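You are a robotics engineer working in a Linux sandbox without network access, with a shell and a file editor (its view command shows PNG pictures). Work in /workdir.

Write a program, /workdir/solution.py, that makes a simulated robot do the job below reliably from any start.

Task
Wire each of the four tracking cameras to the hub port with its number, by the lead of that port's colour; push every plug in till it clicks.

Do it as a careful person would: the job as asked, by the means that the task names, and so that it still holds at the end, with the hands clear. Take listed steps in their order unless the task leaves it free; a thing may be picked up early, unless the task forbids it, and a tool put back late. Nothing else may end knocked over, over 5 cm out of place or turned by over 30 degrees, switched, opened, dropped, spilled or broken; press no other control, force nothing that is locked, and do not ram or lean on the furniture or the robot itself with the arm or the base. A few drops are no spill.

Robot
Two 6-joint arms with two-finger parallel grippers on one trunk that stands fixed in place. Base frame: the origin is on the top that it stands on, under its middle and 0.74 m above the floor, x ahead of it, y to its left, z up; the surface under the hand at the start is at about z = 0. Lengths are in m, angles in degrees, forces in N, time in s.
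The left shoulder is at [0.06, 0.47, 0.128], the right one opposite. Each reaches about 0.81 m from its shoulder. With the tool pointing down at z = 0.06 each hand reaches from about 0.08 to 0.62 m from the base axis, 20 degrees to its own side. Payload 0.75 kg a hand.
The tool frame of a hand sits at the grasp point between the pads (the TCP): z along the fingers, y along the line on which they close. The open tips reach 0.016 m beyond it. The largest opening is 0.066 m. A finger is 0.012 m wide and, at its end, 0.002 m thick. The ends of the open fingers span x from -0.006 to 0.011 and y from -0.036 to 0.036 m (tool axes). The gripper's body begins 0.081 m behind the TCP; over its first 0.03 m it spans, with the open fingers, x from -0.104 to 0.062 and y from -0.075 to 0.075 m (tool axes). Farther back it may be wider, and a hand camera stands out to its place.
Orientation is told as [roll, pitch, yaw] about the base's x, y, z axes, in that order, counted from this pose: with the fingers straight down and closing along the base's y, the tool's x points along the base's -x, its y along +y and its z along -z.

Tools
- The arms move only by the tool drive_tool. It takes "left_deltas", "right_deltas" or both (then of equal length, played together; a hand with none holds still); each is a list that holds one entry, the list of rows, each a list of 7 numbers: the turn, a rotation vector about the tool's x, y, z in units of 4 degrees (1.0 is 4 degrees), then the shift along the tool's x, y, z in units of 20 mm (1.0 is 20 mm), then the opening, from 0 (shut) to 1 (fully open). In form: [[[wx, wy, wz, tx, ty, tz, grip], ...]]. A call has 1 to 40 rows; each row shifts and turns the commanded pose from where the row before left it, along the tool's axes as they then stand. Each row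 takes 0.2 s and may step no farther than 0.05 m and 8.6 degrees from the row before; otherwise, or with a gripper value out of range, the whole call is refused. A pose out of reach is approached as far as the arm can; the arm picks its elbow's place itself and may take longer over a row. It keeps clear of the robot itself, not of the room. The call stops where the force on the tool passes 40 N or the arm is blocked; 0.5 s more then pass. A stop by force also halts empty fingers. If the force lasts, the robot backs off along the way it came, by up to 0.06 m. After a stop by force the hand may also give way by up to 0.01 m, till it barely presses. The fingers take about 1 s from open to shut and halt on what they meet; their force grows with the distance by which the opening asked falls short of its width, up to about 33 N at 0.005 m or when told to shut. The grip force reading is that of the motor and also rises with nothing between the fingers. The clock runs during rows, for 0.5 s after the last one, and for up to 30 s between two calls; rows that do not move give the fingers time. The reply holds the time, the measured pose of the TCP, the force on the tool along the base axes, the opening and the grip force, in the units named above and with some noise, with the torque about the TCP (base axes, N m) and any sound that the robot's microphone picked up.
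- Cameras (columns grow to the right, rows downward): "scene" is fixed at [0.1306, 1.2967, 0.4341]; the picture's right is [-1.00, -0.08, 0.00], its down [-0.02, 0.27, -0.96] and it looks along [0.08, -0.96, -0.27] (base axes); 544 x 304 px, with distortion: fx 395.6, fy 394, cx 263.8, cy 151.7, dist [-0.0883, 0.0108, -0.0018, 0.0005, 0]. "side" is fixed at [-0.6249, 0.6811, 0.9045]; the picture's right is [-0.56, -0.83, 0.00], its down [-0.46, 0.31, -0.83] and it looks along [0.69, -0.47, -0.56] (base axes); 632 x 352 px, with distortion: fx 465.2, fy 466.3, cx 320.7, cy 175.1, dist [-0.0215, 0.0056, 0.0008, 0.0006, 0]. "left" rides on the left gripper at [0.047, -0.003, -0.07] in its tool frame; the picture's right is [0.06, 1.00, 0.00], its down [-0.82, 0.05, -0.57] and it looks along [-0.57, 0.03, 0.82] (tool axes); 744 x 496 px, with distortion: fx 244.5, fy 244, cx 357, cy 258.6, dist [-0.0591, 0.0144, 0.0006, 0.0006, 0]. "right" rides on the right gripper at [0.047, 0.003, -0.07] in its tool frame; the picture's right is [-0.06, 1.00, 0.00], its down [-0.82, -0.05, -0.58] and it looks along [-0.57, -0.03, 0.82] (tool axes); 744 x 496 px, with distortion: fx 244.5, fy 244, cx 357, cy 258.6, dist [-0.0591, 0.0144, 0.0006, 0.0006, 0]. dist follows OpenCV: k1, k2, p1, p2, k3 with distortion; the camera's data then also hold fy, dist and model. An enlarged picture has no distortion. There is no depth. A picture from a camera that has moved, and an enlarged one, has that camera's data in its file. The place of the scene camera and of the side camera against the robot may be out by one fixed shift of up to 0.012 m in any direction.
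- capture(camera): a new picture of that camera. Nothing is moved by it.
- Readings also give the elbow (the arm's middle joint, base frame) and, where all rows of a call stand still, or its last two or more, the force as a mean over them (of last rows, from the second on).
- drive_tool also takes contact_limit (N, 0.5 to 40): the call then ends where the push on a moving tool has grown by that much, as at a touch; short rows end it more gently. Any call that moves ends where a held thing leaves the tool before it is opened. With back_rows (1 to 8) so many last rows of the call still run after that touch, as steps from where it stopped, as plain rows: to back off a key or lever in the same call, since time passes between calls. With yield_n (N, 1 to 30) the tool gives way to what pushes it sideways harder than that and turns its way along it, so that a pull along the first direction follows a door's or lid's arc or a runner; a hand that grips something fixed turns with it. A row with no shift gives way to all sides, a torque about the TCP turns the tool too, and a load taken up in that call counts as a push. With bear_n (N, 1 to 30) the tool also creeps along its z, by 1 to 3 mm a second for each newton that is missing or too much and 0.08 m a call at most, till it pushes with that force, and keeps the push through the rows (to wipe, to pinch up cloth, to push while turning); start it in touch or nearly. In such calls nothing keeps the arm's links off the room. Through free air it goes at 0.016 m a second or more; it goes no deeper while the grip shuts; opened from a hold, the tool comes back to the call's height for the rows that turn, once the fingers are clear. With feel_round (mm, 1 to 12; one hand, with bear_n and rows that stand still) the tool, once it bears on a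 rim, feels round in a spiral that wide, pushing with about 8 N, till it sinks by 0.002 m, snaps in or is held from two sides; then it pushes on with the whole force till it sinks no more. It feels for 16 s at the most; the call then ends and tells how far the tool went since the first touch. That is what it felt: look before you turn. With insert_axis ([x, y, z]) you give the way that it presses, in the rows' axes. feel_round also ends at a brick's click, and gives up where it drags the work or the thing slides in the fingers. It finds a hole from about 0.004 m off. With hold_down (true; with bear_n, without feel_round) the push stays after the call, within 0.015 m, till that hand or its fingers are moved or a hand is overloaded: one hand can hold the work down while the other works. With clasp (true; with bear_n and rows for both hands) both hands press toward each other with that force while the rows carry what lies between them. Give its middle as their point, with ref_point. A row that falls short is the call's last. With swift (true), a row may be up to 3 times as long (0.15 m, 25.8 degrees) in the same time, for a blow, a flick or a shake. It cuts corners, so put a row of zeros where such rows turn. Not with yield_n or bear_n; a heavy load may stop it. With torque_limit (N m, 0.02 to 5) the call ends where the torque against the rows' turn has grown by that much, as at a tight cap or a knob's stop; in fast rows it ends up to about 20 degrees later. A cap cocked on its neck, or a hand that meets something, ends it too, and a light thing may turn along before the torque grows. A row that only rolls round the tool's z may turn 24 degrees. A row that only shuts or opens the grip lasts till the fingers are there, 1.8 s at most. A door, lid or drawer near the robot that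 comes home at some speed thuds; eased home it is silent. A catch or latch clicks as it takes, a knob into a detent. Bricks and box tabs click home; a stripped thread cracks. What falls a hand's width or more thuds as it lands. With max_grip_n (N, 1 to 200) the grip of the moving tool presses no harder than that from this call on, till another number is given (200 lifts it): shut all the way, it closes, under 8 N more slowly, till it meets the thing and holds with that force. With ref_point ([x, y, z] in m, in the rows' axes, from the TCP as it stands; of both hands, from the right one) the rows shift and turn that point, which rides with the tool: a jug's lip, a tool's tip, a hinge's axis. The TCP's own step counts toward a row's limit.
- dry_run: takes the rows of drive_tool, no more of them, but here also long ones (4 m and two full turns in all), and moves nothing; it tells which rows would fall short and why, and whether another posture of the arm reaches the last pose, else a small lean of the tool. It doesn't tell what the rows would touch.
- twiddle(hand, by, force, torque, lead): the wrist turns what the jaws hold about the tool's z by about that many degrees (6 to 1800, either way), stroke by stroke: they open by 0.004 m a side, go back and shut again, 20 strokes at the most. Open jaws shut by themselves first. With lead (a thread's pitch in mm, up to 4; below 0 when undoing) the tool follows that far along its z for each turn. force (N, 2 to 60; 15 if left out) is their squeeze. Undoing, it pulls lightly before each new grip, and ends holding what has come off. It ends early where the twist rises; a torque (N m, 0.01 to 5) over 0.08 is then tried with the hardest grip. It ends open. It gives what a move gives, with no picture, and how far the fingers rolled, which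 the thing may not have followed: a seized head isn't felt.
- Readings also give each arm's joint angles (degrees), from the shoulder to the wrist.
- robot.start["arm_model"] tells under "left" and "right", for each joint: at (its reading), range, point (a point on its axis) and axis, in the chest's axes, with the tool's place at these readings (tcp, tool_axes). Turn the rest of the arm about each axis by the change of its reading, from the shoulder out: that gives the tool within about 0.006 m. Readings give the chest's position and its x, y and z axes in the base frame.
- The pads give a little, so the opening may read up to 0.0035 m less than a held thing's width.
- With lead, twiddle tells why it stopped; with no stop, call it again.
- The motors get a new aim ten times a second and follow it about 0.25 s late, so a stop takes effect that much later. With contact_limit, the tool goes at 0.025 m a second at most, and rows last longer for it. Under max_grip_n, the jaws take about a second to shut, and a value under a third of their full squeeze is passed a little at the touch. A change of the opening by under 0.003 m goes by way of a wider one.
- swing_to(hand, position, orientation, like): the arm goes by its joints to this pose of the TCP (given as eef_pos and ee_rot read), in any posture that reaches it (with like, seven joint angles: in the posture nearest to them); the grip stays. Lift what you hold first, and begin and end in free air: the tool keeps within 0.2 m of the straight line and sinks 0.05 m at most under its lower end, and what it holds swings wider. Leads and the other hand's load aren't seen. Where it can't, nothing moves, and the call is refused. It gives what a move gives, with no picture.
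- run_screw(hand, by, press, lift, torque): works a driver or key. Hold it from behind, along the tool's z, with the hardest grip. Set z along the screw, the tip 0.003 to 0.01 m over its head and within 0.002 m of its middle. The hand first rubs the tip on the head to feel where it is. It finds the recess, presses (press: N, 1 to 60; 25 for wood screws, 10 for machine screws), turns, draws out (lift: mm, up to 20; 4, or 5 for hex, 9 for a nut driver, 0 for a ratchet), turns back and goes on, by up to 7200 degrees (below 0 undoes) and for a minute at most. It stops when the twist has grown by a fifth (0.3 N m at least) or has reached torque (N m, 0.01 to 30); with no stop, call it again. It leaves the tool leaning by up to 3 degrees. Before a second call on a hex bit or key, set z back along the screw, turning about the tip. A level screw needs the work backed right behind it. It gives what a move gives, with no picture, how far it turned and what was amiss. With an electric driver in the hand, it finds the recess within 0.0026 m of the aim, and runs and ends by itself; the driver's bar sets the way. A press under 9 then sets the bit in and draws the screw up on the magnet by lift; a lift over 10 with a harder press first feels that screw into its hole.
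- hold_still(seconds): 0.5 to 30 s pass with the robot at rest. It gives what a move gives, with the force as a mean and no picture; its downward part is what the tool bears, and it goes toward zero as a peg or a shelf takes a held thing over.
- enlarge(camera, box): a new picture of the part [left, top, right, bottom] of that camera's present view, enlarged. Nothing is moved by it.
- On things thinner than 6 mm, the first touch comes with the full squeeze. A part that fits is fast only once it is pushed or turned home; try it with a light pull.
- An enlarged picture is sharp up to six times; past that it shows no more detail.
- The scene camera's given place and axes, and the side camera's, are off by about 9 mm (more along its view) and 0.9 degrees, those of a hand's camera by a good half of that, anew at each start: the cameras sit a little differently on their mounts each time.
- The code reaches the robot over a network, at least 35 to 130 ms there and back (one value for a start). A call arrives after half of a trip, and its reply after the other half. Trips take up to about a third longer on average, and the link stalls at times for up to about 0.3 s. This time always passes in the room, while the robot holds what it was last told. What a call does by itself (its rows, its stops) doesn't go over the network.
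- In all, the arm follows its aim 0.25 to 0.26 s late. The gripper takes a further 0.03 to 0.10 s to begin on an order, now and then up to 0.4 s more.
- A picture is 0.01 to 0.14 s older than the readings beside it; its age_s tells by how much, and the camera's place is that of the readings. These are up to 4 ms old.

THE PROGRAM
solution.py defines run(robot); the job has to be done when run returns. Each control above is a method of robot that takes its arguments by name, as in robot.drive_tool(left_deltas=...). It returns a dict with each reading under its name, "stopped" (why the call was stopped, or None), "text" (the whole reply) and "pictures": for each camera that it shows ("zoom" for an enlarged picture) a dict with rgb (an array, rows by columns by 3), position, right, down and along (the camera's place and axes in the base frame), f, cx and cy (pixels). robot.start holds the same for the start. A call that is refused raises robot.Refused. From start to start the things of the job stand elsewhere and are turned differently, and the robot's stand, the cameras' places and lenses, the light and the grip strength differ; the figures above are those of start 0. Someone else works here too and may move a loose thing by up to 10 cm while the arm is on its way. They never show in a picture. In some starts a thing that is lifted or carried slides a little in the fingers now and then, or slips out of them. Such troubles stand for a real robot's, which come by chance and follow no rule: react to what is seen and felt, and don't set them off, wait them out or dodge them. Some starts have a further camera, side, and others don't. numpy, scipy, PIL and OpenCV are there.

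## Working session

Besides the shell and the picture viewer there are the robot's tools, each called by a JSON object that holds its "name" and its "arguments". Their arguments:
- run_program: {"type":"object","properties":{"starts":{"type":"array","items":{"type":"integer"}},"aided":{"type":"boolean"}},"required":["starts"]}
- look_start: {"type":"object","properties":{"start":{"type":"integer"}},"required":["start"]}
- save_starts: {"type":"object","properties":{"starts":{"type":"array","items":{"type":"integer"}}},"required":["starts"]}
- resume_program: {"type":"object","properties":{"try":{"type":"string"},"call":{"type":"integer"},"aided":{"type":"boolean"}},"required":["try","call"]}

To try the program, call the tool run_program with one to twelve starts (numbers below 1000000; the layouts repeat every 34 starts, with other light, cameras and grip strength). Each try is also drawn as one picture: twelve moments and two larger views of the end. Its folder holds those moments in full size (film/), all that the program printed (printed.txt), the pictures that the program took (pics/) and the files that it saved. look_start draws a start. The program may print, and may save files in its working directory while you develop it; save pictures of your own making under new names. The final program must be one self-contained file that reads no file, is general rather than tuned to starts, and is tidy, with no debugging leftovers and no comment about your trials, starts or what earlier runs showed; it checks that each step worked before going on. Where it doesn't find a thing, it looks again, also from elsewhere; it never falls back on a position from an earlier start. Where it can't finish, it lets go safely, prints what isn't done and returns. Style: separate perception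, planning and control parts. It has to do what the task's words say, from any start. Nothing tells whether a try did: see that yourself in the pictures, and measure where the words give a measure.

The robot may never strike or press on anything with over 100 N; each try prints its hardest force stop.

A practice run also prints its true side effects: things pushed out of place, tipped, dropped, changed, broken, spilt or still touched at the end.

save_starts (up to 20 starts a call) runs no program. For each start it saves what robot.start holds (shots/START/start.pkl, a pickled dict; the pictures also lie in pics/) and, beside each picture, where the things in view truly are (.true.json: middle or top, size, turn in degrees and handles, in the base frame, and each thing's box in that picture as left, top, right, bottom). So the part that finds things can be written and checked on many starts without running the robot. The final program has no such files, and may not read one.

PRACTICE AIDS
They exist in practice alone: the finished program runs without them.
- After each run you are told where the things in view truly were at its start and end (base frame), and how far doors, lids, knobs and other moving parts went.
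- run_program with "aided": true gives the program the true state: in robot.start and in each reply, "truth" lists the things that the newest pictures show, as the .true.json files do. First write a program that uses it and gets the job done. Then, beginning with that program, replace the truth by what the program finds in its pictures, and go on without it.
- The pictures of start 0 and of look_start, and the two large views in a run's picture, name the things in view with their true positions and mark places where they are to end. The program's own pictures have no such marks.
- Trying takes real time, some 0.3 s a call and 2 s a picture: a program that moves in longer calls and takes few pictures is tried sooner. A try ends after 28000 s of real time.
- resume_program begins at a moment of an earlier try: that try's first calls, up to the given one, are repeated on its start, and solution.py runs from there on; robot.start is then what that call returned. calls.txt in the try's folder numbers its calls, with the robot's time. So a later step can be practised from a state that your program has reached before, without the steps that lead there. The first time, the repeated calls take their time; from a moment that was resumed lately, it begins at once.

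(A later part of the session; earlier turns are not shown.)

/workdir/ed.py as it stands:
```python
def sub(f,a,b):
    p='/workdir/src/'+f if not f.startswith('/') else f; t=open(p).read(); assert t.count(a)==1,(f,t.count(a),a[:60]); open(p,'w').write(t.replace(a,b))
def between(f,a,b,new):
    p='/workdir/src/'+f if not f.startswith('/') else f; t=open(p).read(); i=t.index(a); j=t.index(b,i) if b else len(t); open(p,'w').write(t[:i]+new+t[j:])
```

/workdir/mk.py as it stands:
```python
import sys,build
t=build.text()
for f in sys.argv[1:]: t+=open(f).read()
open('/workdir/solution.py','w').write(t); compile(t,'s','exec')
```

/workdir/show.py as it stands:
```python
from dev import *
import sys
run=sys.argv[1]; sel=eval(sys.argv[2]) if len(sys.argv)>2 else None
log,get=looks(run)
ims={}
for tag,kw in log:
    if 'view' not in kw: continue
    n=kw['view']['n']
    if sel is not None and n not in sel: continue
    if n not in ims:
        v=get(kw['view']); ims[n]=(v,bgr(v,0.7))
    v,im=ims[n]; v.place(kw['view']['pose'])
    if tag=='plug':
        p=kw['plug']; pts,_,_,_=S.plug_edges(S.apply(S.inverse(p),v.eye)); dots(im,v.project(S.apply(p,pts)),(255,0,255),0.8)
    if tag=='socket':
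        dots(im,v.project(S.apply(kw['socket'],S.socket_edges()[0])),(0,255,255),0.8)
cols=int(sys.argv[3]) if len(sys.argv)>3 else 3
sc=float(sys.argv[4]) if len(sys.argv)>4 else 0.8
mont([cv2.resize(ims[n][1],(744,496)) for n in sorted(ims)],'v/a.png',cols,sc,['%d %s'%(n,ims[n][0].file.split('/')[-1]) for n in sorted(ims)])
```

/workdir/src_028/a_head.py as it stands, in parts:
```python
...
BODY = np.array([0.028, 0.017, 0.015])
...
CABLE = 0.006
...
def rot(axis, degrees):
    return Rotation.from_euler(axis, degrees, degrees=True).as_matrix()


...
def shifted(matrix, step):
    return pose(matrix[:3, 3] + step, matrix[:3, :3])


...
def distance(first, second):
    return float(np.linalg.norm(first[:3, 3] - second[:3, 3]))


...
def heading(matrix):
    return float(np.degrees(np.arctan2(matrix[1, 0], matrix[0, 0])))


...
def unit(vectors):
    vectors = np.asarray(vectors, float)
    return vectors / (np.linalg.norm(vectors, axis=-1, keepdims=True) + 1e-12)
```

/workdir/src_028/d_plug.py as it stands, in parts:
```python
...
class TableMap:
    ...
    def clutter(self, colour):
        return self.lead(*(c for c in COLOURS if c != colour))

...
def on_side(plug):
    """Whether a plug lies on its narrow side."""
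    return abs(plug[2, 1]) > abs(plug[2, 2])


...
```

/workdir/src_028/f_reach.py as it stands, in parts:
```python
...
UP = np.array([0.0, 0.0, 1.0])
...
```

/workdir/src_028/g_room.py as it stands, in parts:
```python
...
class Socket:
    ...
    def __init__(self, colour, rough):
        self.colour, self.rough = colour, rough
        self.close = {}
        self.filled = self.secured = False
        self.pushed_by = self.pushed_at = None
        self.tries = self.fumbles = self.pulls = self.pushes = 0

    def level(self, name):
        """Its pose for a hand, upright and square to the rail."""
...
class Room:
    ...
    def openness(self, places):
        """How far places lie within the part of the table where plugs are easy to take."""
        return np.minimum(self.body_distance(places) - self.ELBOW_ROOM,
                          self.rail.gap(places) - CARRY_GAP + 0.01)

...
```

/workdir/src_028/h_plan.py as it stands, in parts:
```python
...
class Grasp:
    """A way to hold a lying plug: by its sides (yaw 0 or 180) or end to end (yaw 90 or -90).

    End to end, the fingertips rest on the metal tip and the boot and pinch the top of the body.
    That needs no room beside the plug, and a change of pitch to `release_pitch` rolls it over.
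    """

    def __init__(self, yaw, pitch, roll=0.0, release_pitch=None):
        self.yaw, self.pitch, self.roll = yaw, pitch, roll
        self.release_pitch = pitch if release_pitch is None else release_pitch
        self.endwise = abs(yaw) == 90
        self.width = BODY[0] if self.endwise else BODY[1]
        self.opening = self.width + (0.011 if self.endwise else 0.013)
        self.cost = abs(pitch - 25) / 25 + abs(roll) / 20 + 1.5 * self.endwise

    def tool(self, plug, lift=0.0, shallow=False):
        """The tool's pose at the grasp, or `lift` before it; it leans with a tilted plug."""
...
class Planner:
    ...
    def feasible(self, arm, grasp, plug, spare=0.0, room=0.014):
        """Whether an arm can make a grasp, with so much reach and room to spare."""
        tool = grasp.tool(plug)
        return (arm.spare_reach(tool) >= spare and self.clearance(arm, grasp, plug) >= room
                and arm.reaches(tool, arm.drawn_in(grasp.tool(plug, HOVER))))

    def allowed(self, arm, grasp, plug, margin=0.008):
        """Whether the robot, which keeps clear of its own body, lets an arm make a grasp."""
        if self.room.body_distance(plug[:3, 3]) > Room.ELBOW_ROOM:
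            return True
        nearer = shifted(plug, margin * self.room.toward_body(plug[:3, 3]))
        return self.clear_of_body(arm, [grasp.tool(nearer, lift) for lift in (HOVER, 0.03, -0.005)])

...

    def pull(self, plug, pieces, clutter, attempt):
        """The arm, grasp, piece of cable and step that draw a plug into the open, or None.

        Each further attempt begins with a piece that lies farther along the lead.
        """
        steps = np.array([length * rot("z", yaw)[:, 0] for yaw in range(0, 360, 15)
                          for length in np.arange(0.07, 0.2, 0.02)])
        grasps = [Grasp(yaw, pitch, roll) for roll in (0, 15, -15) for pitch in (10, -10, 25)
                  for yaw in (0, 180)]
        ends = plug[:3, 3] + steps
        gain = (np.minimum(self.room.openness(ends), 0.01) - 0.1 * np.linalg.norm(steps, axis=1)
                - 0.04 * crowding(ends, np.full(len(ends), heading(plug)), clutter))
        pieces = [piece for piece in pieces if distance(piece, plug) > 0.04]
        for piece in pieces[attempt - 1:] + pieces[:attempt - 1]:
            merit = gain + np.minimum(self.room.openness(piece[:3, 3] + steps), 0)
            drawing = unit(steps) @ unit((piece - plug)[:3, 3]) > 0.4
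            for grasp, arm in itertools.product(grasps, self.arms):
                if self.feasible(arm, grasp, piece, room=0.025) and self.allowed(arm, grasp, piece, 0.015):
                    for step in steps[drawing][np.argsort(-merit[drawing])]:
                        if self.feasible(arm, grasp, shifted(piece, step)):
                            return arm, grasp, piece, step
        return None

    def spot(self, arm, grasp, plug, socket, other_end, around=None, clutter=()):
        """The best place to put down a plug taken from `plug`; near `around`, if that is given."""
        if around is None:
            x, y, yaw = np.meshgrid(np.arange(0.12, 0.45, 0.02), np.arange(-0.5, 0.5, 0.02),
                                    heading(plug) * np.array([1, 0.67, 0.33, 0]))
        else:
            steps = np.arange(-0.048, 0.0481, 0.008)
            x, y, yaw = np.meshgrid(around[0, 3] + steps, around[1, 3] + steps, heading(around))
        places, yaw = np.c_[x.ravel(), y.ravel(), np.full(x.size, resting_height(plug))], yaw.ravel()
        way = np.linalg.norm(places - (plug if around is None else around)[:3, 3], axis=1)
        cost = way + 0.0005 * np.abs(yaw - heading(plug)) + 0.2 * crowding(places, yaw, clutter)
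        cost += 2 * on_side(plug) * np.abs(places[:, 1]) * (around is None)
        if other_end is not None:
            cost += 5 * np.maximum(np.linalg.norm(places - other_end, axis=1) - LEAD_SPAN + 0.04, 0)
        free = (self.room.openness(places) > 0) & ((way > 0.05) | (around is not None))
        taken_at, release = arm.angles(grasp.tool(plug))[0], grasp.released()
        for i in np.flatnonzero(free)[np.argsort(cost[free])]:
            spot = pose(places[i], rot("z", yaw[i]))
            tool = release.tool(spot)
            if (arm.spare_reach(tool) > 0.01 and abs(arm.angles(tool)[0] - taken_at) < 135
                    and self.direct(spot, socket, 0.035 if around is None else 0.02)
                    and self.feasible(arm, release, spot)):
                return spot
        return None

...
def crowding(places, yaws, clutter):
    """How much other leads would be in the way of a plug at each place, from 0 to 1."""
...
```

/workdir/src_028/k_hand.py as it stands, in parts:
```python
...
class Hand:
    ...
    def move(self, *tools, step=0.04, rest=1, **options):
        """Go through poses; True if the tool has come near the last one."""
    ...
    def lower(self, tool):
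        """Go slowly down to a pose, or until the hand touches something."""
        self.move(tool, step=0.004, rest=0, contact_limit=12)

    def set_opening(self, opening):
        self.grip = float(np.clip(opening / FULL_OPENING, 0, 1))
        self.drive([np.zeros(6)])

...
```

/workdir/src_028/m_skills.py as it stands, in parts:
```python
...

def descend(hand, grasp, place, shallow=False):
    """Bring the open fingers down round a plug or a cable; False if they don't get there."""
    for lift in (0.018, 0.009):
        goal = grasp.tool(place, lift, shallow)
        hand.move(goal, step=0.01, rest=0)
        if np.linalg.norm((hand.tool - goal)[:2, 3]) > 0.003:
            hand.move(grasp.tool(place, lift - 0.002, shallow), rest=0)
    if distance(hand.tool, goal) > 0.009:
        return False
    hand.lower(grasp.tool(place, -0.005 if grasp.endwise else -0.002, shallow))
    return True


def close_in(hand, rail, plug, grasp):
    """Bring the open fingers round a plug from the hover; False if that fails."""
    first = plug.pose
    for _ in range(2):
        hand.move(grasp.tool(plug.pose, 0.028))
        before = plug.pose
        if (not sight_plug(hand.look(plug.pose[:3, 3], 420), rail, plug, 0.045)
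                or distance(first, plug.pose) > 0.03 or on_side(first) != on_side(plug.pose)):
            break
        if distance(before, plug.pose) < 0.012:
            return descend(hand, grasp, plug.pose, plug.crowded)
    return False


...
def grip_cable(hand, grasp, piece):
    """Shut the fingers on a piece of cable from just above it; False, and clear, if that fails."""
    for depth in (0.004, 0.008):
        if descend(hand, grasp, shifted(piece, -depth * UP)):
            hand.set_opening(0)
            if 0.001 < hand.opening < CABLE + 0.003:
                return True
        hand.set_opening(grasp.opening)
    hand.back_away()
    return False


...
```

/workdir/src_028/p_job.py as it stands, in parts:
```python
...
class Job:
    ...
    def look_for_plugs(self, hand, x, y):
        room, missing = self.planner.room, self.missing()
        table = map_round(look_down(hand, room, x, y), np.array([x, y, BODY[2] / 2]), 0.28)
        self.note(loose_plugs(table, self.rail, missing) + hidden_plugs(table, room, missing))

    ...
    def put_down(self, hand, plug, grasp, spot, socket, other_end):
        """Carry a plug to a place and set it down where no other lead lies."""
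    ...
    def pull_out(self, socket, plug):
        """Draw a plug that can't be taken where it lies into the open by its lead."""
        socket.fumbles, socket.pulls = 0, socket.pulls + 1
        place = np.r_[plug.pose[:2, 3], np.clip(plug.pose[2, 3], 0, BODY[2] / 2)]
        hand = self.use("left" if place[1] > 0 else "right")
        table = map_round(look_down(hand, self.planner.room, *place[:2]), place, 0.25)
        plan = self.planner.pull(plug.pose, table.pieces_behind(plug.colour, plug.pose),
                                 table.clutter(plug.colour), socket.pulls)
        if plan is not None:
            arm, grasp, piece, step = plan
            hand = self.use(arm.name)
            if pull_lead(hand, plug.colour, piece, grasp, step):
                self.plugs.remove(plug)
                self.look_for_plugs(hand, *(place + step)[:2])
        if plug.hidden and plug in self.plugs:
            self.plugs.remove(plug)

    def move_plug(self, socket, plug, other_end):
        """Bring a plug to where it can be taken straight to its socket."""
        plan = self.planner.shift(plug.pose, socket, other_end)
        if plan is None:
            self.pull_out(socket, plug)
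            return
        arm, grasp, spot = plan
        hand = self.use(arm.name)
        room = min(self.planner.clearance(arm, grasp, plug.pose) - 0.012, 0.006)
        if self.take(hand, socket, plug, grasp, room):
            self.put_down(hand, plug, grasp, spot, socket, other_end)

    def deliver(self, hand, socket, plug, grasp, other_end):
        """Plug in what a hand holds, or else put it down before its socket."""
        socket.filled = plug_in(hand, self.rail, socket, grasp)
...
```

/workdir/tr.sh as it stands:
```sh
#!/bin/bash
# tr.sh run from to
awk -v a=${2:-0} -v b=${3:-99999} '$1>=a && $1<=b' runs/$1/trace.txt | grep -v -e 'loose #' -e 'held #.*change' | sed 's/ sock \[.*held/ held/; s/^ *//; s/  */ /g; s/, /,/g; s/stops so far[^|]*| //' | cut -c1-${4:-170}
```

```bash
cd /workdir && ./tr.sh 029_start25 330 560 200 | grep -vE 'sight|msock|loose|enter|bear|held' | head -60
```

```text
332 c301 ! left stopped in row 2 (left hand): the force on the tool passed its limit at 49 N 
334 c302 shut 0.0
336 c304 pulled False
336 c304 TASK red socket y 288 plug [190.4,501.3,10.4] [1,0,95] gap 271 tries 4 
336 c306 shift None
340 c309 pull 45 ('left','grasp(0,25,15)','[186.7,388.8,3.0] [0,0,89]',[0.11,-0.07,0.0])
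346 c311 piece #68 [199.1,388.3,3.0] [0,0,84]
348 c313 piece #69 [200.1,388.9,3.0] [0,0,85]
352 c317 ! left stopped in row 3 (left hand): LIMIT
353 c318 shut 0.0
358 c324 ! left stopped in row 2 (left hand): the force on the tool passed its limit at 47 N 
359 c325 shut 0.0
362 c327 pulled False
362 c327 TASK red socket y 288 plug [190.4,501.3,10.4] [1,0,95] gap 271 tries 5 
362 c329 shift None
366 c332 pull 35 ('left','grasp(0,25,15)','[183.2,381.1,3.0] [0,0,84]',[0.11,-0.07,0.0])
371 c334 piece #71 [196.3,381.0,3.0] [0,0,84]
373 c336 piece #72 [196.4,380.0,3.0] [0,0,84]
376 c339 ! left stopped in row 3 (left hand): LIMIT
377 c340 shut 0.0
382 c345 ! left stopped in row 1 (left hand): the force on the tool passed its limit at 42 N 
382 c345 ! move short left [204.7,368.7,24.4] [165,24,-102] wanted [201.7,372.2,17.8] [164,24,-103]
383 c346 ! left stopped in row 3 (left hand): LIMIT
384 c347 shut 0.0
387 c349 pulled False
387 c349 TASK red socket y 288 plug [190.4,501.3,10.4] [1,0,95] gap 271 tries 6 
387 c351 shift None
391 c357 pull 42 ('left','grasp(0,25,15)','[179.5,373.5,3.0] [0,0,84]',[0.11,-0.07,0.0])
396 c359 piece #74 [193.3,372.9,3.0] [0,0,89]
398 c361 piece #75 [193.4,374.5,3.0] [0,0,87]
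403 c365 ! left stopped in row 3 (left hand): LIMIT
404 c366 shut 0.0
408 c370 ! left stopped in row 3 (left hand): LIMIT
409 c371 shut 0.0
412 c373 pulled False
412 c373 TASK red socket y 288 plug [190.4,501.3,10.4] [1,0,95] gap 271 tries 7 
412 c375 shift None
416 c381 pull 44 ('left','grasp(0,25,15)','[178.7,372.9,3.0] [0,0,86]',[0.11,-0.07,0.0])
422 c383 piece #77 [191.8,373.2,3.0] [0,0,86]
424 c385 piece #78 [192.1,371.9,3.0] [0,0,87]
427 c388 ! left stopped in row 3 (left hand): LIMIT
428 c389 shut 0.0
432 c394 ! left stopped in row 2 (left hand): the force on the tool passed its limit at 46 N 
433 c395 shut 0.0
436 c397 pulled False
436 c397 TASK blue socket y 1 plug [180.9,378.6,7.5] [0,0,88] gap 282 tries 0 
440 c400 sockets #79 [('b',478,-4,38)]
440 c401 TASK blue socket y 1 plug [180.9,378.6,7.5] [0,0,88] gap 282 tries 0 
440 c402 take left grasp(0,37,0) clear 26
445 c404 lying #81 blue [160.9,385.9,7.8] [4,-1,92] 0.84
445 c405 TASK blue socket y 1 plug [160.9,385.9,7.8] [4,-1,92] gap 302 tries 1 
445 c412 shift None
452 c415 pull 32 ('left','grasp(180,-10,0)','[160.3,341.6,3.0] [0,0,94]',[-0.0,-0.15,0.0])
455 c417 piece #83 [165.3,341.5,3.0] [0,0,87]
458 c419 piece #84 [165.9,341.2,3.0] [0,0,88]
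461 c422 ! left stopped in row 3 (left hand): LIMIT
462 c423 shut 0.0033
470 c429 set down [166.5,190.6,22.5] [180,-11,88]
470 c429 pulled True
474 c431 TASK blue socket y 1 plug [170.0,236.7,7.5] [0,0,79] gap 295 tries 2 
```

```bash
cd /workdir && python3 show.py runs/029_start25 '[67,68,69,77]' 2 0.8 && cp v/a.png v/b.png && python3 show.py runs/029_start24 '[31,32,33,39]' 2 0.8; ./tr.sh 029_start24 259 400 200 | grep -vE 'sight|msock|loose|enter|bear|held' | head -50
```

```text
259 c169 lying #44 blue [206.2,-279.9,1.5] [-2,0,-106] 0.65
259 c169 covered ['yellow']
259 c169 TASK blue socket y -200 plug [206.2,-279.9,1.5] [-2,0,-106] gap 158 tries 5 
266 c171 pull 27 ('right','grasp(0,10,0)','[220.6,-228.0,-3.0] [0,0,79]',[0.0,0.15,0.0])
270 c173 piece #46 [228.7,-227.4,-3.0] [0,0,77]
273 c175 piece #47 [230.7,-227.2,-3.0] [0,0,75]
276 c178 ! right stopped in row 3 (right hand): the force on the tool passed its limit at 47 N 
277 c179 shut 0.0029
286 c185 set down [231.4,-85.5,23.2] [-180,10,-104]
286 c185 pulled True
290 c187 TASK blue socket y -200 plug [198.2,-134.1,7.5] [0,0,-126] gap 169 tries 6 
290 c187 shift ('left','grasp(0,25,0)','[240.0,-100.0,7.5] [0,0,-84]')
294 c188 take left grasp(0,25,0) clear 63
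299 c190 lying #49 blue [209.5,-138.9,1.7] [3,2,-127] 0.9
301 c192 lying #50 blue [207.1,-138.9,2.5] [1,1,-128] 0.88
306 c196 ! left stopped in row 3 (left hand): LIMIT
306 c196 closed in True [1.2,0.0,-0.2]
308 c197 shut 0.0158
318 c207 set down [239.4,-101.9,14.8] [180,25,96]
318 c207 TASK red socket y 239 plug [195.3,404.1,7.5] [0,0,79] gap 183 tries 0 
323 c210 sockets #53 [('r',379,232,36)]
323 c211 TASK red socket y 239 plug [195.3,404.1,7.5] [0,0,79] gap 183 tries 0 
323 c232 shift None
330 c236 pull 47 ('left','grasp(0,25,15)','[175.1,364.2,3.0] [0,0,78]',[0.07,-0.11,0.0])
336 c238 piece #56 [176.3,365.0,3.0] [0,0,78]
338 c240 piece #57 [177.5,365.8,3.0] [0,0,78]
340 c242 ! left stopped in row 1 (left hand): the force on the tool passed its limit at 47 N 
340 c242 ! move short left [186.1,350.9,38.4] [164,24,-108] wanted [184.0,355.8,30.4] [164,24,-108]
342 c243 ! left stopped in row 2 (left hand): the force on the tool passed its limit at 48 N 
342 c243 ! move short left [186.4,350.8,38.1] [165,24,-107] wanted [182.5,357.2,23.7] [164,24,-108]
343 c244 ! left stopped in row 1 (left hand): the force on the tool passed its limit at 52 N 
343 c244 ! move short left [187.9,351.0,37.8] [166,24,-108] wanted [182.0,357.5,21.8] [164,24,-108]
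346 c247 ! left stopped in row 1 (left hand): the force on the tool passed its limit at 62 N 
346 c247 ! move short left [187.0,351.3,37.8] [165,24,-108] wanted [184.0,355.8,26.4] [164,24,-108]
347 c248 ! left stopped in row 2 (left hand): the force on the tool passed its limit at 53 N 
347 c248 ! move short left [185.7,351.0,38.1] [165,24,-107] wanted [182.5,357.2,19.7] [164,24,-108]
348 c249 ! left stopped in row 1 (left hand): the force on the tool passed its limit at 60 N 
348 c249 ! move short left [187.5,350.9,37.4] [166,24,-107] wanted [182.0,357.5,17.8] [164,24,-108]
351 c251 pulled False
351 c251 TASK red socket y 239 plug [195.3,404.1,7.5] [0,0,79] gap 183 tries 1 
351 c255 take left grasp(0,31,9) clear 24
354 c257 lying #58 red [183.4,401.9,9.9] [1,-1,79] 0.88
354 c258 TASK red socket y 239 plug [183.4,401.9,9.9] [1,-1,79] gap 195 tries 2 
354 c264 take left grasp(0,31,17) clear 20
357 c266 lying #59 red [183.1,400.7,10.4] [1,-1,79] 0.88
359 c269 lying #60 red [183.8,399.0,10.7] [1,-1,78] 0.89
364 c272 closed in True [-0.6,-1.1,-2.3]
365 c273 shut 0.016
```

View /workdir/v/b.png

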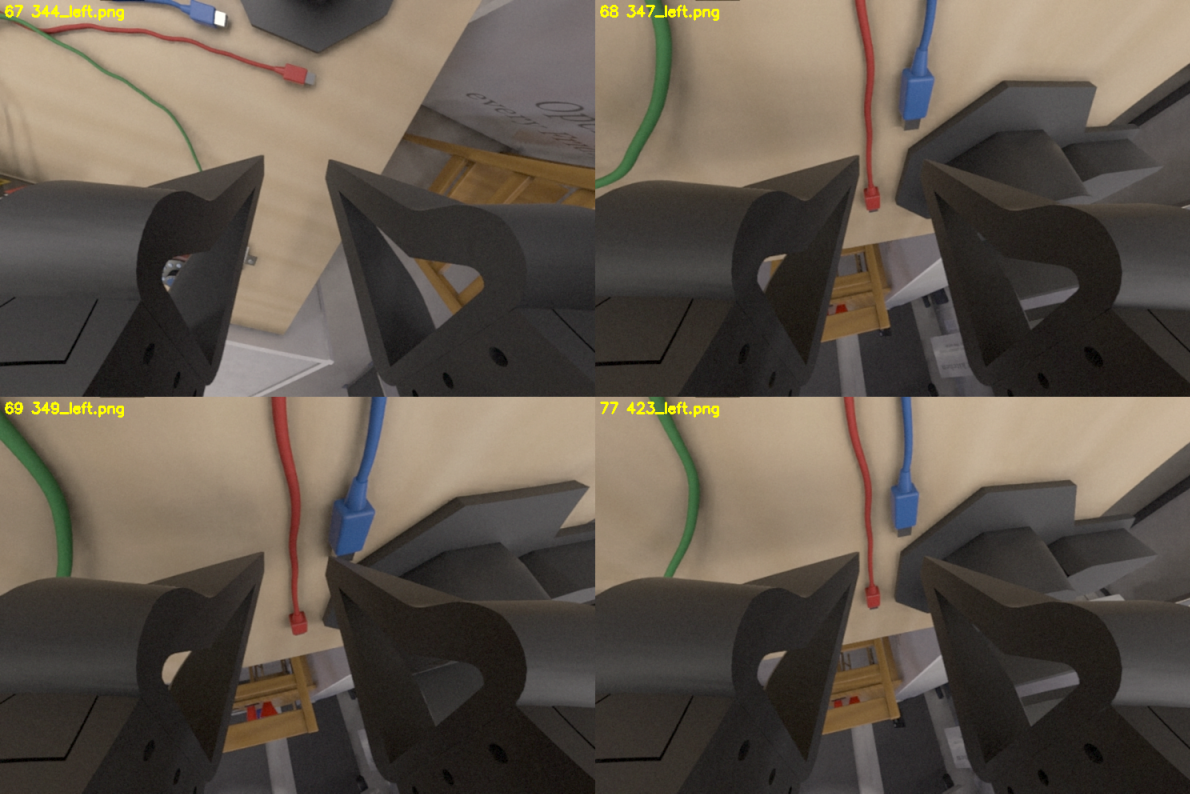

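View /workdir/v/a.png

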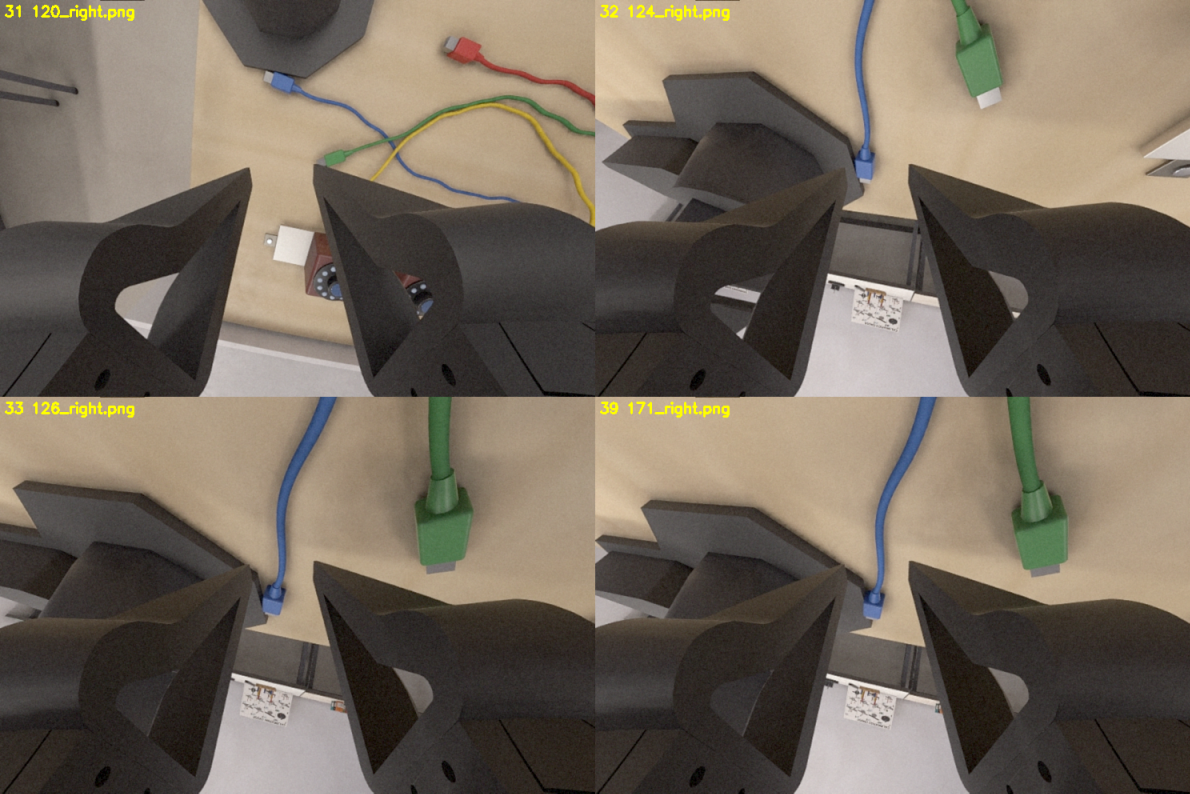

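```bash
cd /workdir && grep -nE 'CABLE *=|^BODY|^TIP|^NOSE' src/*.py; grep -n -A8 'def clutter' src/d_plug.py; grep -n -A32 'def pieces_behind' src/d_plug.py
cat > /tmp/e1.py <<'EOF'
from ed import *
sub('h_plan.py','''    That needs no room beside the plug, and a change of pitch to `release_pitch` rolls it over.
    """

    def __init__(self, yaw, pitch, roll=0.0, release_pitch=None):''','''    That needs no room beside the plug, and a change of pitch to `release_pitch` rolls it over.
    A piece of cable is held as a plug is by its sides, with another `width`.
    """

    def __init__(self, yaw, pitch, roll=0.0, release_pitch=None, width=BODY[1]):''')
sub('h_plan.py','self.width = BODY[0] if self.endwise else BODY[1]','self.width = BODY[0] if self.endwise else width')
between('h_plan.py','    def pull(self','    def spot(self','''    def pull(self, plug, pieces, clutter, missed):
        """The arm, grasp, piece of cable and step that draw a plug into the open, or None.

        `missed` holds the pieces that were tried in vain before.
        """
        steps = np.array([length * rot("z", yaw)[:, 0] for yaw in range(0, 360, 15)
                          for length in np.arange(0.07, 0.2, 0.02)])
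        ends = plug[:3, 3] + steps
        gain = (np.minimum(self.room.openness(ends), 0.01) - 0.1 * np.linalg.norm(steps, axis=1)
                - 0.04 * crowding(ends, np.full(len(ends), heading(plug)), clutter))
        grasps = [Grasp(yaw, pitch, roll, width=CABLE) for roll in (0, 15, -15)
                  for pitch in (10, -10, 25) for yaw in (0, 180)]
        options = []
        for piece in pieces:
            if distance(piece, plug) > 0.04:
                cost = (distance(piece, plug)
                        + 0.15 * crowding(piece[None, :3, 3], np.array([heading(piece)]), clutter)[0]
                        + 0.1 * sum(distance(piece, other) < 0.035 for other in missed))
                options += [(cost + 0.005 * abs(grasp.roll), piece, grasp) for grasp in grasps]
        for _, piece, grasp in sorted(options, key=lambda option: option[0]):
            merit = gain + np.minimum(self.room.openness(piece[:3, 3] + steps), 0)
            drawing = unit(steps) @ unit((piece - plug)[:3, 3]) > 0.4
            for arm in self.arms:
                if (self.feasible(arm, grasp, piece, room=0.025)
                        and self.allowed(arm, grasp, piece, 0.015)):
                    for step in steps[drawing][np.argsort(-merit[drawing])]:
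                        if self.feasible(arm, grasp, shifted(piece, step)):
                            return arm, grasp, piece, step
        return None

''')
sub('h_plan.py','''        """The best place to put down a plug taken from `plug`; near `around`, if that is given."""
''','''        """The best place to put down a plug taken from `plug`; near `around`, if that is given.

        A stiff lead swings its plug back. So one that has been put down before is now put
        elsewhere, and turned farther toward the rail.
        """
''')
sub('h_plan.py','''        cost += 2 * on_side(plug) * np.abs(places[:, 1]) * (around is None)
''','''        if around is None:
            cost += 2 * on_side(plug) * np.abs(places[:, 1])
            for earlier in socket.spots:
                cost += 0.001 * np.abs(yaw) + np.maximum(
                    0.08 - np.linalg.norm(places - earlier[:3, 3], axis=1), 0)
''')
sub('g_room.py','''        self.tries = self.fumbles = self.pulls = self.pushes = 0
''','''        self.tries = self.fumbles = self.pulls = self.pushes = 0
        self.spots, self.missed = [], []    # where its plug was put down, and its lead not caught
''')
sub('p_job.py','table.clutter(plug.colour), socket.pulls)','table.clutter(plug.colour), socket.missed)')
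sub('p_job.py','''                self.look_for_plugs(hand, *(place + step)[:2])
''','''                self.look_for_plugs(hand, *(place + step)[:2])
            else:
                socket.missed.append(piece)
''')
sub('p_job.py','''            self.put_down(hand, plug, grasp, spot, socket, other_end)

    def deliver''','''            self.put_down(hand, plug, grasp, spot, socket, other_end)
            socket.spots.append(spot)

    def deliver''')
between('m_skills.py','def descend(','def close_in(','''def descend(hand, grasp, place, past, shallow=False):
    """Bring the open fingers down round a plug or a cable; False if they don't get there.

    They go `past` the grasp, unless they touch something before.
    """
    for lift in (0.018, 0.009):
        goal = grasp.tool(place, lift, shallow)
        free = hand.move(goal, step=0.01, rest=0)
        if free and np.linalg.norm((hand.tool - goal)[:2, 3]) > 0.003:
            free = hand.move(grasp.tool(place, lift - 0.002, shallow), rest=0)
        if not free:
            return False
    if distance(hand.tool, goal) > 0.009:
        return False
    hand.lower(grasp.tool(place, -past, shallow))
    return True


''')
sub('m_skills.py','return descend(hand, grasp, plug.pose, plug.crowded)','return descend(hand, grasp, plug.pose, 0.005 if grasp.endwise else 0.002, plug.crowded)')
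sub('m_skills.py','''    for depth in (0.004, 0.008):
        if descend(hand, grasp, shifted(piece, -depth * UP)):
            hand.set_opening(0)
            if 0.001 < hand.opening < CABLE + 0.003:
                return True
        hand.set_opening(grasp.opening)
''','''    for past in (0.006, 0.01):
        if not descend(hand, grasp, piece, past):
            break
        hand.set_opening(0)
        if 0.001 < hand.opening < CABLE + 0.003:
            return True
        hand.set_opening(grasp.opening)
''')
EOF
python3 /tmp/e1.py && python3 mk.py dbg.py && python3 -c "import solution"
```

```text
src/a_head.py:21:BODY = np.array([0.028, 0.017, 0.015])
src/a_head.py:22:BODY_ROUNDING = 0.0018
src/a_head.py:23:TIP = np.array([0.0128, 0.012, 0.0082])
src/a_head.py:24:TIP_CHAMFER = 0.0016
src/a_head.py:25:NOSE = BODY[0] / 2 + TIP[0]
src/a_head.py:26:CABLE = 0.006
144:    def clutter(self, colour):
145-        return self.lead(*(c for c in COLOURS if c != colour))
146-
147-    def pieces(self, colour):
148-        """Poses of straight bits of a lead's cable with no other lead close by."""
149-        own, others = self.lead(colour), self.clutter(colour)
150-        pieces = []
151-        for place in own[np.unique(np.round(own[:, :2] / 0.008), axis=0, return_index=True)[1]]:
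152-            near = own[np.linalg.norm(own - place, axis=1) < 0.013]
160:    def pieces_behind(self, colour, plug):
161-        """The pieces of a plug's own end of its lead, by their distance from it along the lead."""
162-        pieces = self.pieces(colour)
163-        own = np.unique(np.round(self.lead(colour)[:, :2] / 0.005), axis=0) * 0.005
164-        places = np.vstack([apply(plug, (-0.03, 0, 0))[:2], *(p[:2, 3] for p in pieces), own])
165-        hops = np.linalg.norm(places[:, None] - places, axis=2) + 1e-6
166-        ways = dijkstra(hops * (1 + hops / 0.025) * (hops < 0.07), indices=0)[1:len(pieces) + 1]
167-        return [pieces[i] for i in np.argsort(ways) if ways[i] < 0.33]
168-
169-
170-def on_side(plug):
171-    """Whether a plug lies on its narrow side."""
172-    return abs(plug[2, 1]) > abs(plug[2, 2])
173-
174-
175-def fit_rolled(view, colour, start):
176-    """Fit a plug from one first guess; returns its merit, its pose and the share of body seen."""
177-    plug, _ = fit_plug(view, colour, start, [0.012] * 3 + [6] * 3)
178-    plug, seen = fit_plug(view, colour, plug, [0.012] * 3 + [6] * 3, 0.0015, start)
179-    return 0.7 * seen[0] + 0.3 * seen[1], plug, seen[0]
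180-
181-
182-def measure_lying(view, colour, guess, was_on_side):
183-    """The pose of a lying plug, however it is rolled, and the share of its outline that was seen."""
184-    fits = []
185-    for slide in (0, -0.005, 0.005):
186-        if all(seen < 0.75 for _, _, seen in fits):
187-            fits += [fit_rolled(view, colour, guess @ pose((slide, 0, 0), rot("x", roll)))
188-                     for roll in np.arange(-67.5, 91, 22.5)]
189-    clear = [fit for fit in fits if fit[2] > 0.65 or on_side(fit[1]) == was_on_side]
190-    _, plug, seen = max(clear or fits, key=lambda fit: fit[0] + 0.06 * (on_side(fit[1]) == was_on_side)
191-                        + 0.03 * (fit[1][2, 2] > 0.98))
192-    return plug @ pose(turn=rot("x", 180 * (plug[2, 2] < 0))), seen
```

```bash
cd /workdir && cat > /tmp/e2.py <<'EOF'
from ed import *
sub('h_plan.py','''        for piece in pieces:
            if distance(piece, plug) > 0.04:
                cost = (distance(piece, plug)
''','''        for rank, piece in enumerate(pieces):
            if distance(piece, plug) > 0.04:
                cost = (0.006 * rank
''')
EOF
python3 /tmp/e2.py; grep -E 'TASK|home' runs/029_start24/trace.txt | awk '/home True/{print prev; print} {prev=$0}' | cut -c1-60;  grep -E 'TASK|home' runs/029_start25/trace.txt | awk '/home True/{print prev; print} {prev=$0}' | cut -c1-60; sed -n 600,612p runs/029_start24/calls.txt | cut -c1-100; python3 mkres.py 029_start24 r0,r1,y0,y1,g0,g1,b1 b 10
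```

```text
   61 c33  TASK yellow socket y -323 plug [274.7, -302.2, 7.
   95 c58    home True [14.7, 1.5, -1.4]
  110 c67  TASK yellow socket y 42 plug [307.5, 243.6, 2.3] 
  144 c92    home True [13.1, 0.2, -1.6]
  354 c258 TASK red socket y 239 plug [183.4, 401.9, 9.9] [1
  402 c307   home True [12.8, 0.7, -1.7]
  427 c321 TASK red socket y 103 plug [91.8, -254.8, -0.6] [
  461 c349   home True [13.4, 0.3, -2.0]
  472 c357 TASK green socket y 368 plug [211.0, 271.9, 7.0] 
  504 c382   home True [13.2, 0.7, -2.0]
  617 c447 TASK green socket y -13 plug [271.6, 104.7, 8.0] 
  650 c475   home True [12.9, 0.1, -2.2]
  794 c558 TASK blue socket y -63 plug [100.1, 211.7, 10.6] 
  832 c584   home True [13.5, 1.8, -0.6]
 1194 c788 TASK yellow socket y 42 plug [268.1, 132.5, 7.5] 
 1224 c814   home True [12.9, 0.7, -1.9]
   88 c57  TASK green socket y 53 plug [356.2, 21.0, 5.2] [-
  123 c87    home True [12.7, -0.9, -1.8]
  132 c94  TASK yellow socket y -265 plug [373.5, -250.6, 7.
  165 c119   home True [13.8, -0.6, -2.2]
  179 c130 TASK yellow socket y 102 plug [333.0, 305.9, 7.5]
  209 c155   home True [12.6, -1.1, -2.3]
  215 c161 TASK green socket y 416 plug [353.5, 545.5, 7.5] 
  250 c190   home True [13.4, -1.0, -2.7]
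  474 c431 TASK blue socket y 1 plug [170.0, 236.7, 7.5] [0,
  544 c498   home True [12.7, -1.1, -2.6]
  568 c513 TASK blue socket y -136 plug [260.5, -428.0, 2.8]
  599 c543   home True [13.7, -0.9, -1.3]
  642 c576 TASK red socket y 150 plug [255.6, -195.0, 8.0] [
  671 c602   home True [11.8, -1.9, -1.3]
  710 c626 TASK red socket y 288 plug [196.0, 32.0, 7.5] [0,
  740 c650   home True [13.5, -1.0, -3.3]
600 859.0 s drive_tool
601 859.2 s capture
602 860.1 s drive_tool
603 861.2 s drive_tool
604 862.0 s drive_tool
605 863.5 s drive_tool
606 864.9 s drive_tool
607 866.2 s drive_tool
608 873.6 s drive_tool
609 873.8 s capture
610 881.3 s drive_tool
611 881.5 s capture
612 883.7 s drive_tool
[('red', [0.367, 0.0915, 0.029]), ('red', [0.3785, 0.2345, 0.039]), ('yellow', [0.3645, -0.326, 0.024]), ('yellow', [0.3705, 0.037, 0.0335]), ('green', [0.3695, -0.0095, 0.0305]), ('green', [0.381, 0.368, 0.04]), ('blue', [0.3655, -0.198, 0.029]), ('blue', [0.3677, -0.0587, 0.033])]
```

{"name": "resume_program", "arguments": {"try": "029_start24", "call": 607}}

```text
start 24: the program ran to its end; ended at 1046 s after 114 calls; force stops 7, the hardest at 62 N; side effects: none; picture: runs/030_start24/film.png
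truly, at the start (base frame, m): blue lead middle [0.243, -0.146, 0.003]; blue plug middle [0.263, 0.171, 0.008], turned 5.0 degrees; blue plug middle [0.174, -0.457, 0.008], turned 172.0 degrees; red lead middle [0.135, 0.075, 0.003]; red plug middle [0.181, 0.393, 0.008], turned -8.0 degrees; red plug middle [0.093, -0.244, 0.008], turned 172.0 degrees; green lead middle [0.217, -0.051, 0.004]; green plug middle [0.2, 0.266, 0.008], turned 2.0 degrees; green plug middle [0.259, -0.364, 0.008], turned -166.0 degrees; yellow lead middle [0.301, 0.008, 0.003]; yellow plug middle [0.313, 0.329, 0.008], turned -1.0 degrees; yellow plug middle [0.283, -0.312, 0.008], turned 177.0 degrees
truly, at the end (base frame, m): blue lead middle [0.269, -0.022, 0.018]; blue plug middle [0.361, -0.054, 0.035], turned -92.0 degrees; blue plug middle [0.361, -0.195, 0.035], turned 90.0 degrees; red lead middle [0.241, 0.074, 0.015]; red plug middle [0.361, 0.235, 0.034], turned -90.0 degrees; red plug middle [0.361, 0.094, 0.034], turned -88.0 degrees; green lead middle [0.243, 0.136, 0.016]; green plug middle [0.361, 0.365, 0.034], turned -90.0 degrees; green plug middle [0.361, -0.005, 0.034], turned -89.0 degrees; yellow lead middle [0.181, -0.13, 0.008]; yellow plug middle [0.252, 0.027, 0.009], turned -119.0 degrees; yellow plug middle [0.361, -0.325, 0.034], turned -90.0 degrees
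{'search': 1, 'take': 8, 'down': 3, 'in': 1}
```

```bash
cd /workdir && ./tr.sh 030_start24 0 9999 150 | grep -E 'TASK|shift|down|home'; python3 mkres.py 029_start24 y0,y1 br 6 >/dev/null
```

```text
890 c16 TASK blue socket y -198 plug [238.1,-138.0,7.5] [0,0,-128] gap 128 tries 0 
890 c16 shift ('right','grasp(180,25,0)','[200.0,-100.0,7.5] [0,0,-85]')
894 c18 TASK blue socket y -198 plug [243.0,-148.2,1.9] [-3,1,-129] gap 123 tries 1 
894 c18 shift ('right','grasp(180,10,0)','[200.0,-120.0,1.9] [0,0,-86]')
921 c38 set down [200.2,-122.8,12.9] [180,10,-86]
921 c38 TASK blue socket y -198 plug [200.0,-120.0,1.2] [0,0,-86] gap 167 tries 2 
926 c41 TASK blue socket y -198 plug [200.0,-120.0,1.2] [0,0,-86] gap 167 tries 2 
931 c43 TASK blue socket y -198 plug [201.4,-121.1,5.6] [-2,-5,-137] gap 165 tries 3 
931 c43 shift ('left','grasp(0,25,0)','[260.0,-140.0,5.6] [0,0,-45]')
963 c63 set down [255.7,-135.6,15.2] [-180,25,135]
963 c63 TASK blue socket y -198 plug [260.0,-140.0,2.9] [0,0,-45] gap 106 tries 4 
972 c66 TASK blue socket y -198 plug [254.2,-144.2,3.3] [0,-1,-110] gap 112 tries 5 
972 c66 shift ('right','grasp(180,25,0)','[220.0,-200.0,3.3] [0,0,0]')
1000 c84 set down [226.2,-200.0,19.8] [180,25,0]
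1000 c84 TASK blue socket y -198 plug [220.0,-200.0,7.5] [0,0,0] gap 145 tries 6 
1007 c86 TASK blue socket y -198 plug [227.7,-251.7,1.0] [-3,1,-79] gap 136 tries 7 
1041 c111 home True [14.4,1.5,-0.1]
```

{"name": "resume_program", "arguments": {"try": "029_start24", "call": 95}}

```text
start 24: the program ran to its end; ended at 483 s after 258 calls; force stops 0; side effects: none; picture: runs/031_start24/film.png
truly, at the start (base frame, m): blue lead middle [0.243, -0.146, 0.003]; blue plug middle [0.263, 0.171, 0.008], turned 5.0 degrees; blue plug middle [0.174, -0.457, 0.008], turned 172.0 degrees; red lead middle [0.135, 0.075, 0.003]; red plug middle [0.181, 0.393, 0.008], turned -8.0 degrees; red plug middle [0.093, -0.244, 0.008], turned 172.0 degrees; green lead middle [0.217, -0.051, 0.004]; green plug middle [0.2, 0.266, 0.008], turned 2.0 degrees; green plug middle [0.259, -0.364, 0.008], turned -166.0 degrees; yellow lead middle [0.301, 0.008, 0.003]; yellow plug middle [0.313, 0.329, 0.008], turned -1.0 degrees; yellow plug middle [0.283, -0.312, 0.008], turned 177.0 degrees
truly, at the end (base frame, m): blue lead middle [0.27, -0.011, 0.009]; blue plug middle [0.276, 0.228, 0.008], turned 28.0 degrees; blue plug middle [0.361, -0.195, 0.034], turned -90.0 degrees; red lead middle [0.2, 0.177, 0.014]; red plug middle [0.361, 0.235, 0.034], turned -90.0 degrees; red plug middle [0.361, 0.095, 0.035], turned -90.0 degrees; green lead middle [0.197, -0.002, 0.005]; green plug middle [0.221, 0.308, 0.008], turned -23.0 degrees; green plug middle [0.256, -0.317, 0.008], turned -164.0 degrees; yellow lead middle [0.236, -0.124, 0.014]; yellow plug middle [0.361, 0.045, 0.034], turned -91.0 degrees; yellow plug middle [0.362, -0.325, 0.034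], turned -90.0 degrees
Not done: the green lead has 0 of its 2 plugs in.
Not done: the blue lead has 1 of its 2 plugs in.
{'search': 1, 'pull': 2, 'down': 4, 'take': 11, 'in': 3, 'covered': 1}
```

```bash
cd /workdir && ./tr.sh 031_start24 0 9999 150 | grep -E 'TASK|shift|pull|shut 0.00'; grep -n -B1 -A3 'c193 ' runs/029_start25/trace.txt | cut -c1-140 | head; python3 mkres.py 029_start25 y0,y1,g0,g1 r 8 >/dev/null
```

```text
177 c20 TASK blue socket y -198 plug [160.2,-445.7,7.5] [0,0,-101] gap 198 tries 0 
177 c20 shift None
180 c24 pull 26 ('right','grasp(180,25,0)','[183.3,-363.7,3.0] [0,0,88]',[0.0,0.17,0.0])
194 c32 shut 0.0032
204 c38 pulled True
210 c40 TASK blue socket y -198 plug [159.2,-282.3,7.5] [0,0,-101] gap 203 tries 1 
214 c44 TASK blue socket y -198 plug [159.2,-282.3,7.5] [0,0,-101] gap 203 tries 1 
251 c74 TASK blue socket y -58 plug [260.1,179.7,7.5] [0,0,88] gap 114 tries 0 
254 c77 TASK blue socket y -58 plug [260.1,179.7,7.5] [0,0,88] gap 114 tries 0 
263 c81 TASK red socket y 234 plug [196.7,402.9,7.5] [0,0,78] gap 183 tries 0 
272 c96 TASK red socket y 234 plug [196.7,402.9,7.5] [0,0,78] gap 183 tries 0 
272 c119 shift None
279 c123 pull 45 ('left','grasp(0,25,0)','[173.4,356.6,3.0] [0,0,79]',[0.04,-0.16,0.0])
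292 c131 shut 0.0034
302 c137 pulled True
306 c139 TASK blue socket y -58 plug [299.5,319.0,7.5] [0,0,86] gap 78 tries 1 
306 c139 shift ('left','grasp(0,25,-15)','[260.0,180.0,7.5] [0,0,86]')
332 c157 TASK blue socket y -58 plug [260.0,180.0,6.1] [0,0,86] gap 114 tries 2 
341 c160 TASK blue socket y -58 plug [276.8,232.4,12.1] [-1,-3,118] gap 98 tries 3 
341 c160 shift ('left','grasp(180,25,0)','[200.0,200.0,7.5] [0,0,79]')
351 c163 TASK blue socket y -58 plug [283.0,215.1,-11.3] [-65,26,115] gap 92 tries 4 
351 c163 shift ('left','grasp(-90,40,0)','[240.0,0.0,-11.3] [0,0,0]')
360 c167 TASK red socket y 234 plug [239.6,241.0,7.5] [0,0,72] gap 136 tries 1 
396 c196 TASK blue socket y -58 plug [285.4,234.2,7.5] [0,0,112] gap 90 tries 5 
396 c196 shift ('left','grasp(-90,28,0)','[200.0,200.0,7.5] [0,0,75]')
400 c198 TASK red socket y 91 plug [81.2,-236.1,7.5] [0,0,-100] gap 283 tries 0 
403 c202 TASK red socket y 91 plug [81.2,-236.1,7.5] [0,0,-100] gap 283 tries 0 
409 c205 TASK red socket y 91 plug [82.3,-285.0,0.3] [2,1,-101] gap 280 tries 1 
416 c209 shift ('right','grasp(0,25,-15)','[120.0,-200.0,0.3] [0,0,-68]')
439 c228 TASK red socket y 91 plug [120.0,-200.0,7.4] [0,0,-68] gap 245 tries 2 
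122-  250 c190   home True [13.4, -1.0, -2.7]
123:  252 c193   sockets #54 []
124:  252 c193 TASK red socket y 288 plug [206.4, 505.7, 7.5] [0, 0, 96] gap 254 tries 0 
125-  255 c196   sockets #55 [('r', 477, 285, 33)]
126-  255 c197 TASK red socket y 288 plug [206.4, 505.7, 7.5] [0, 0, 96] gap 254 tries 0 
127-  255 c211  shift None
```

{"name": "resume_program", "arguments": {"try": "029_start25", "call": 193}}

```text
start 25: the program ran to its end; ended at 414 s after 152 calls; force stops 0; side effects: none; picture: runs/032_start25/film.png
truly, at the start (base frame, m): blue lead middle [0.196, 0.054, 0.003]; blue plug middle [0.171, 0.375, 0.008], turned 5.0 degrees; blue plug middle [0.221, -0.266, 0.008], turned -175.0 degrees; red lead middle [0.244, 0.177, 0.003]; red plug middle [0.193, 0.495, 0.008], turned 9.0 degrees; red plug middle [0.298, -0.139, 0.008], turned -171.0 degrees; green lead middle [0.384, 0.215, 0.003]; green plug middle [0.343, 0.533, 0.008], turned 7.0 degrees; green plug middle [0.439, -0.101, 0.008], turned -179.0 degrees; yellow lead middle [0.403, 0.067, 0.004]; yellow plug middle [0.413, 0.382, 0.008], turned 8.0 degrees; yellow plug middle [0.369, -0.249, 0.008], turned 176.0 degrees
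truly, at the end (base frame, m): blue lead middle [0.194, 0.054, 0.003]; blue plug middle [0.17, 0.375, 0.008], turned 3.0 degrees; blue plug middle [0.221, -0.266, 0.008], turned -175.0 degrees; red lead middle [0.301, 0.23, 0.014]; red plug middle [0.461, 0.285, 0.034], turned -90.0 degrees; red plug middle [0.461, 0.145, 0.034], turned -90.0 degrees; green lead middle [0.32, 0.228, 0.012]; green plug middle [0.462, 0.415, 0.034], turned -90.0 degrees; green plug middle [0.461, 0.045, 0.034], turned -90.0 degrees; yellow lead middle [0.318, -0.086, 0.013]; yellow plug middle [0.461, 0.095, 0.034], turned -90.0 degrees; yellow plug middle [0.461, -0.275, 0.034], turned -90.0 degrees
Not done: the blue lead has 0 of its 2 plugs in.
{'search': 1, 'pull': 1, 'down': 2, 'take': 4, 'in': 2, 'short': 1}
```

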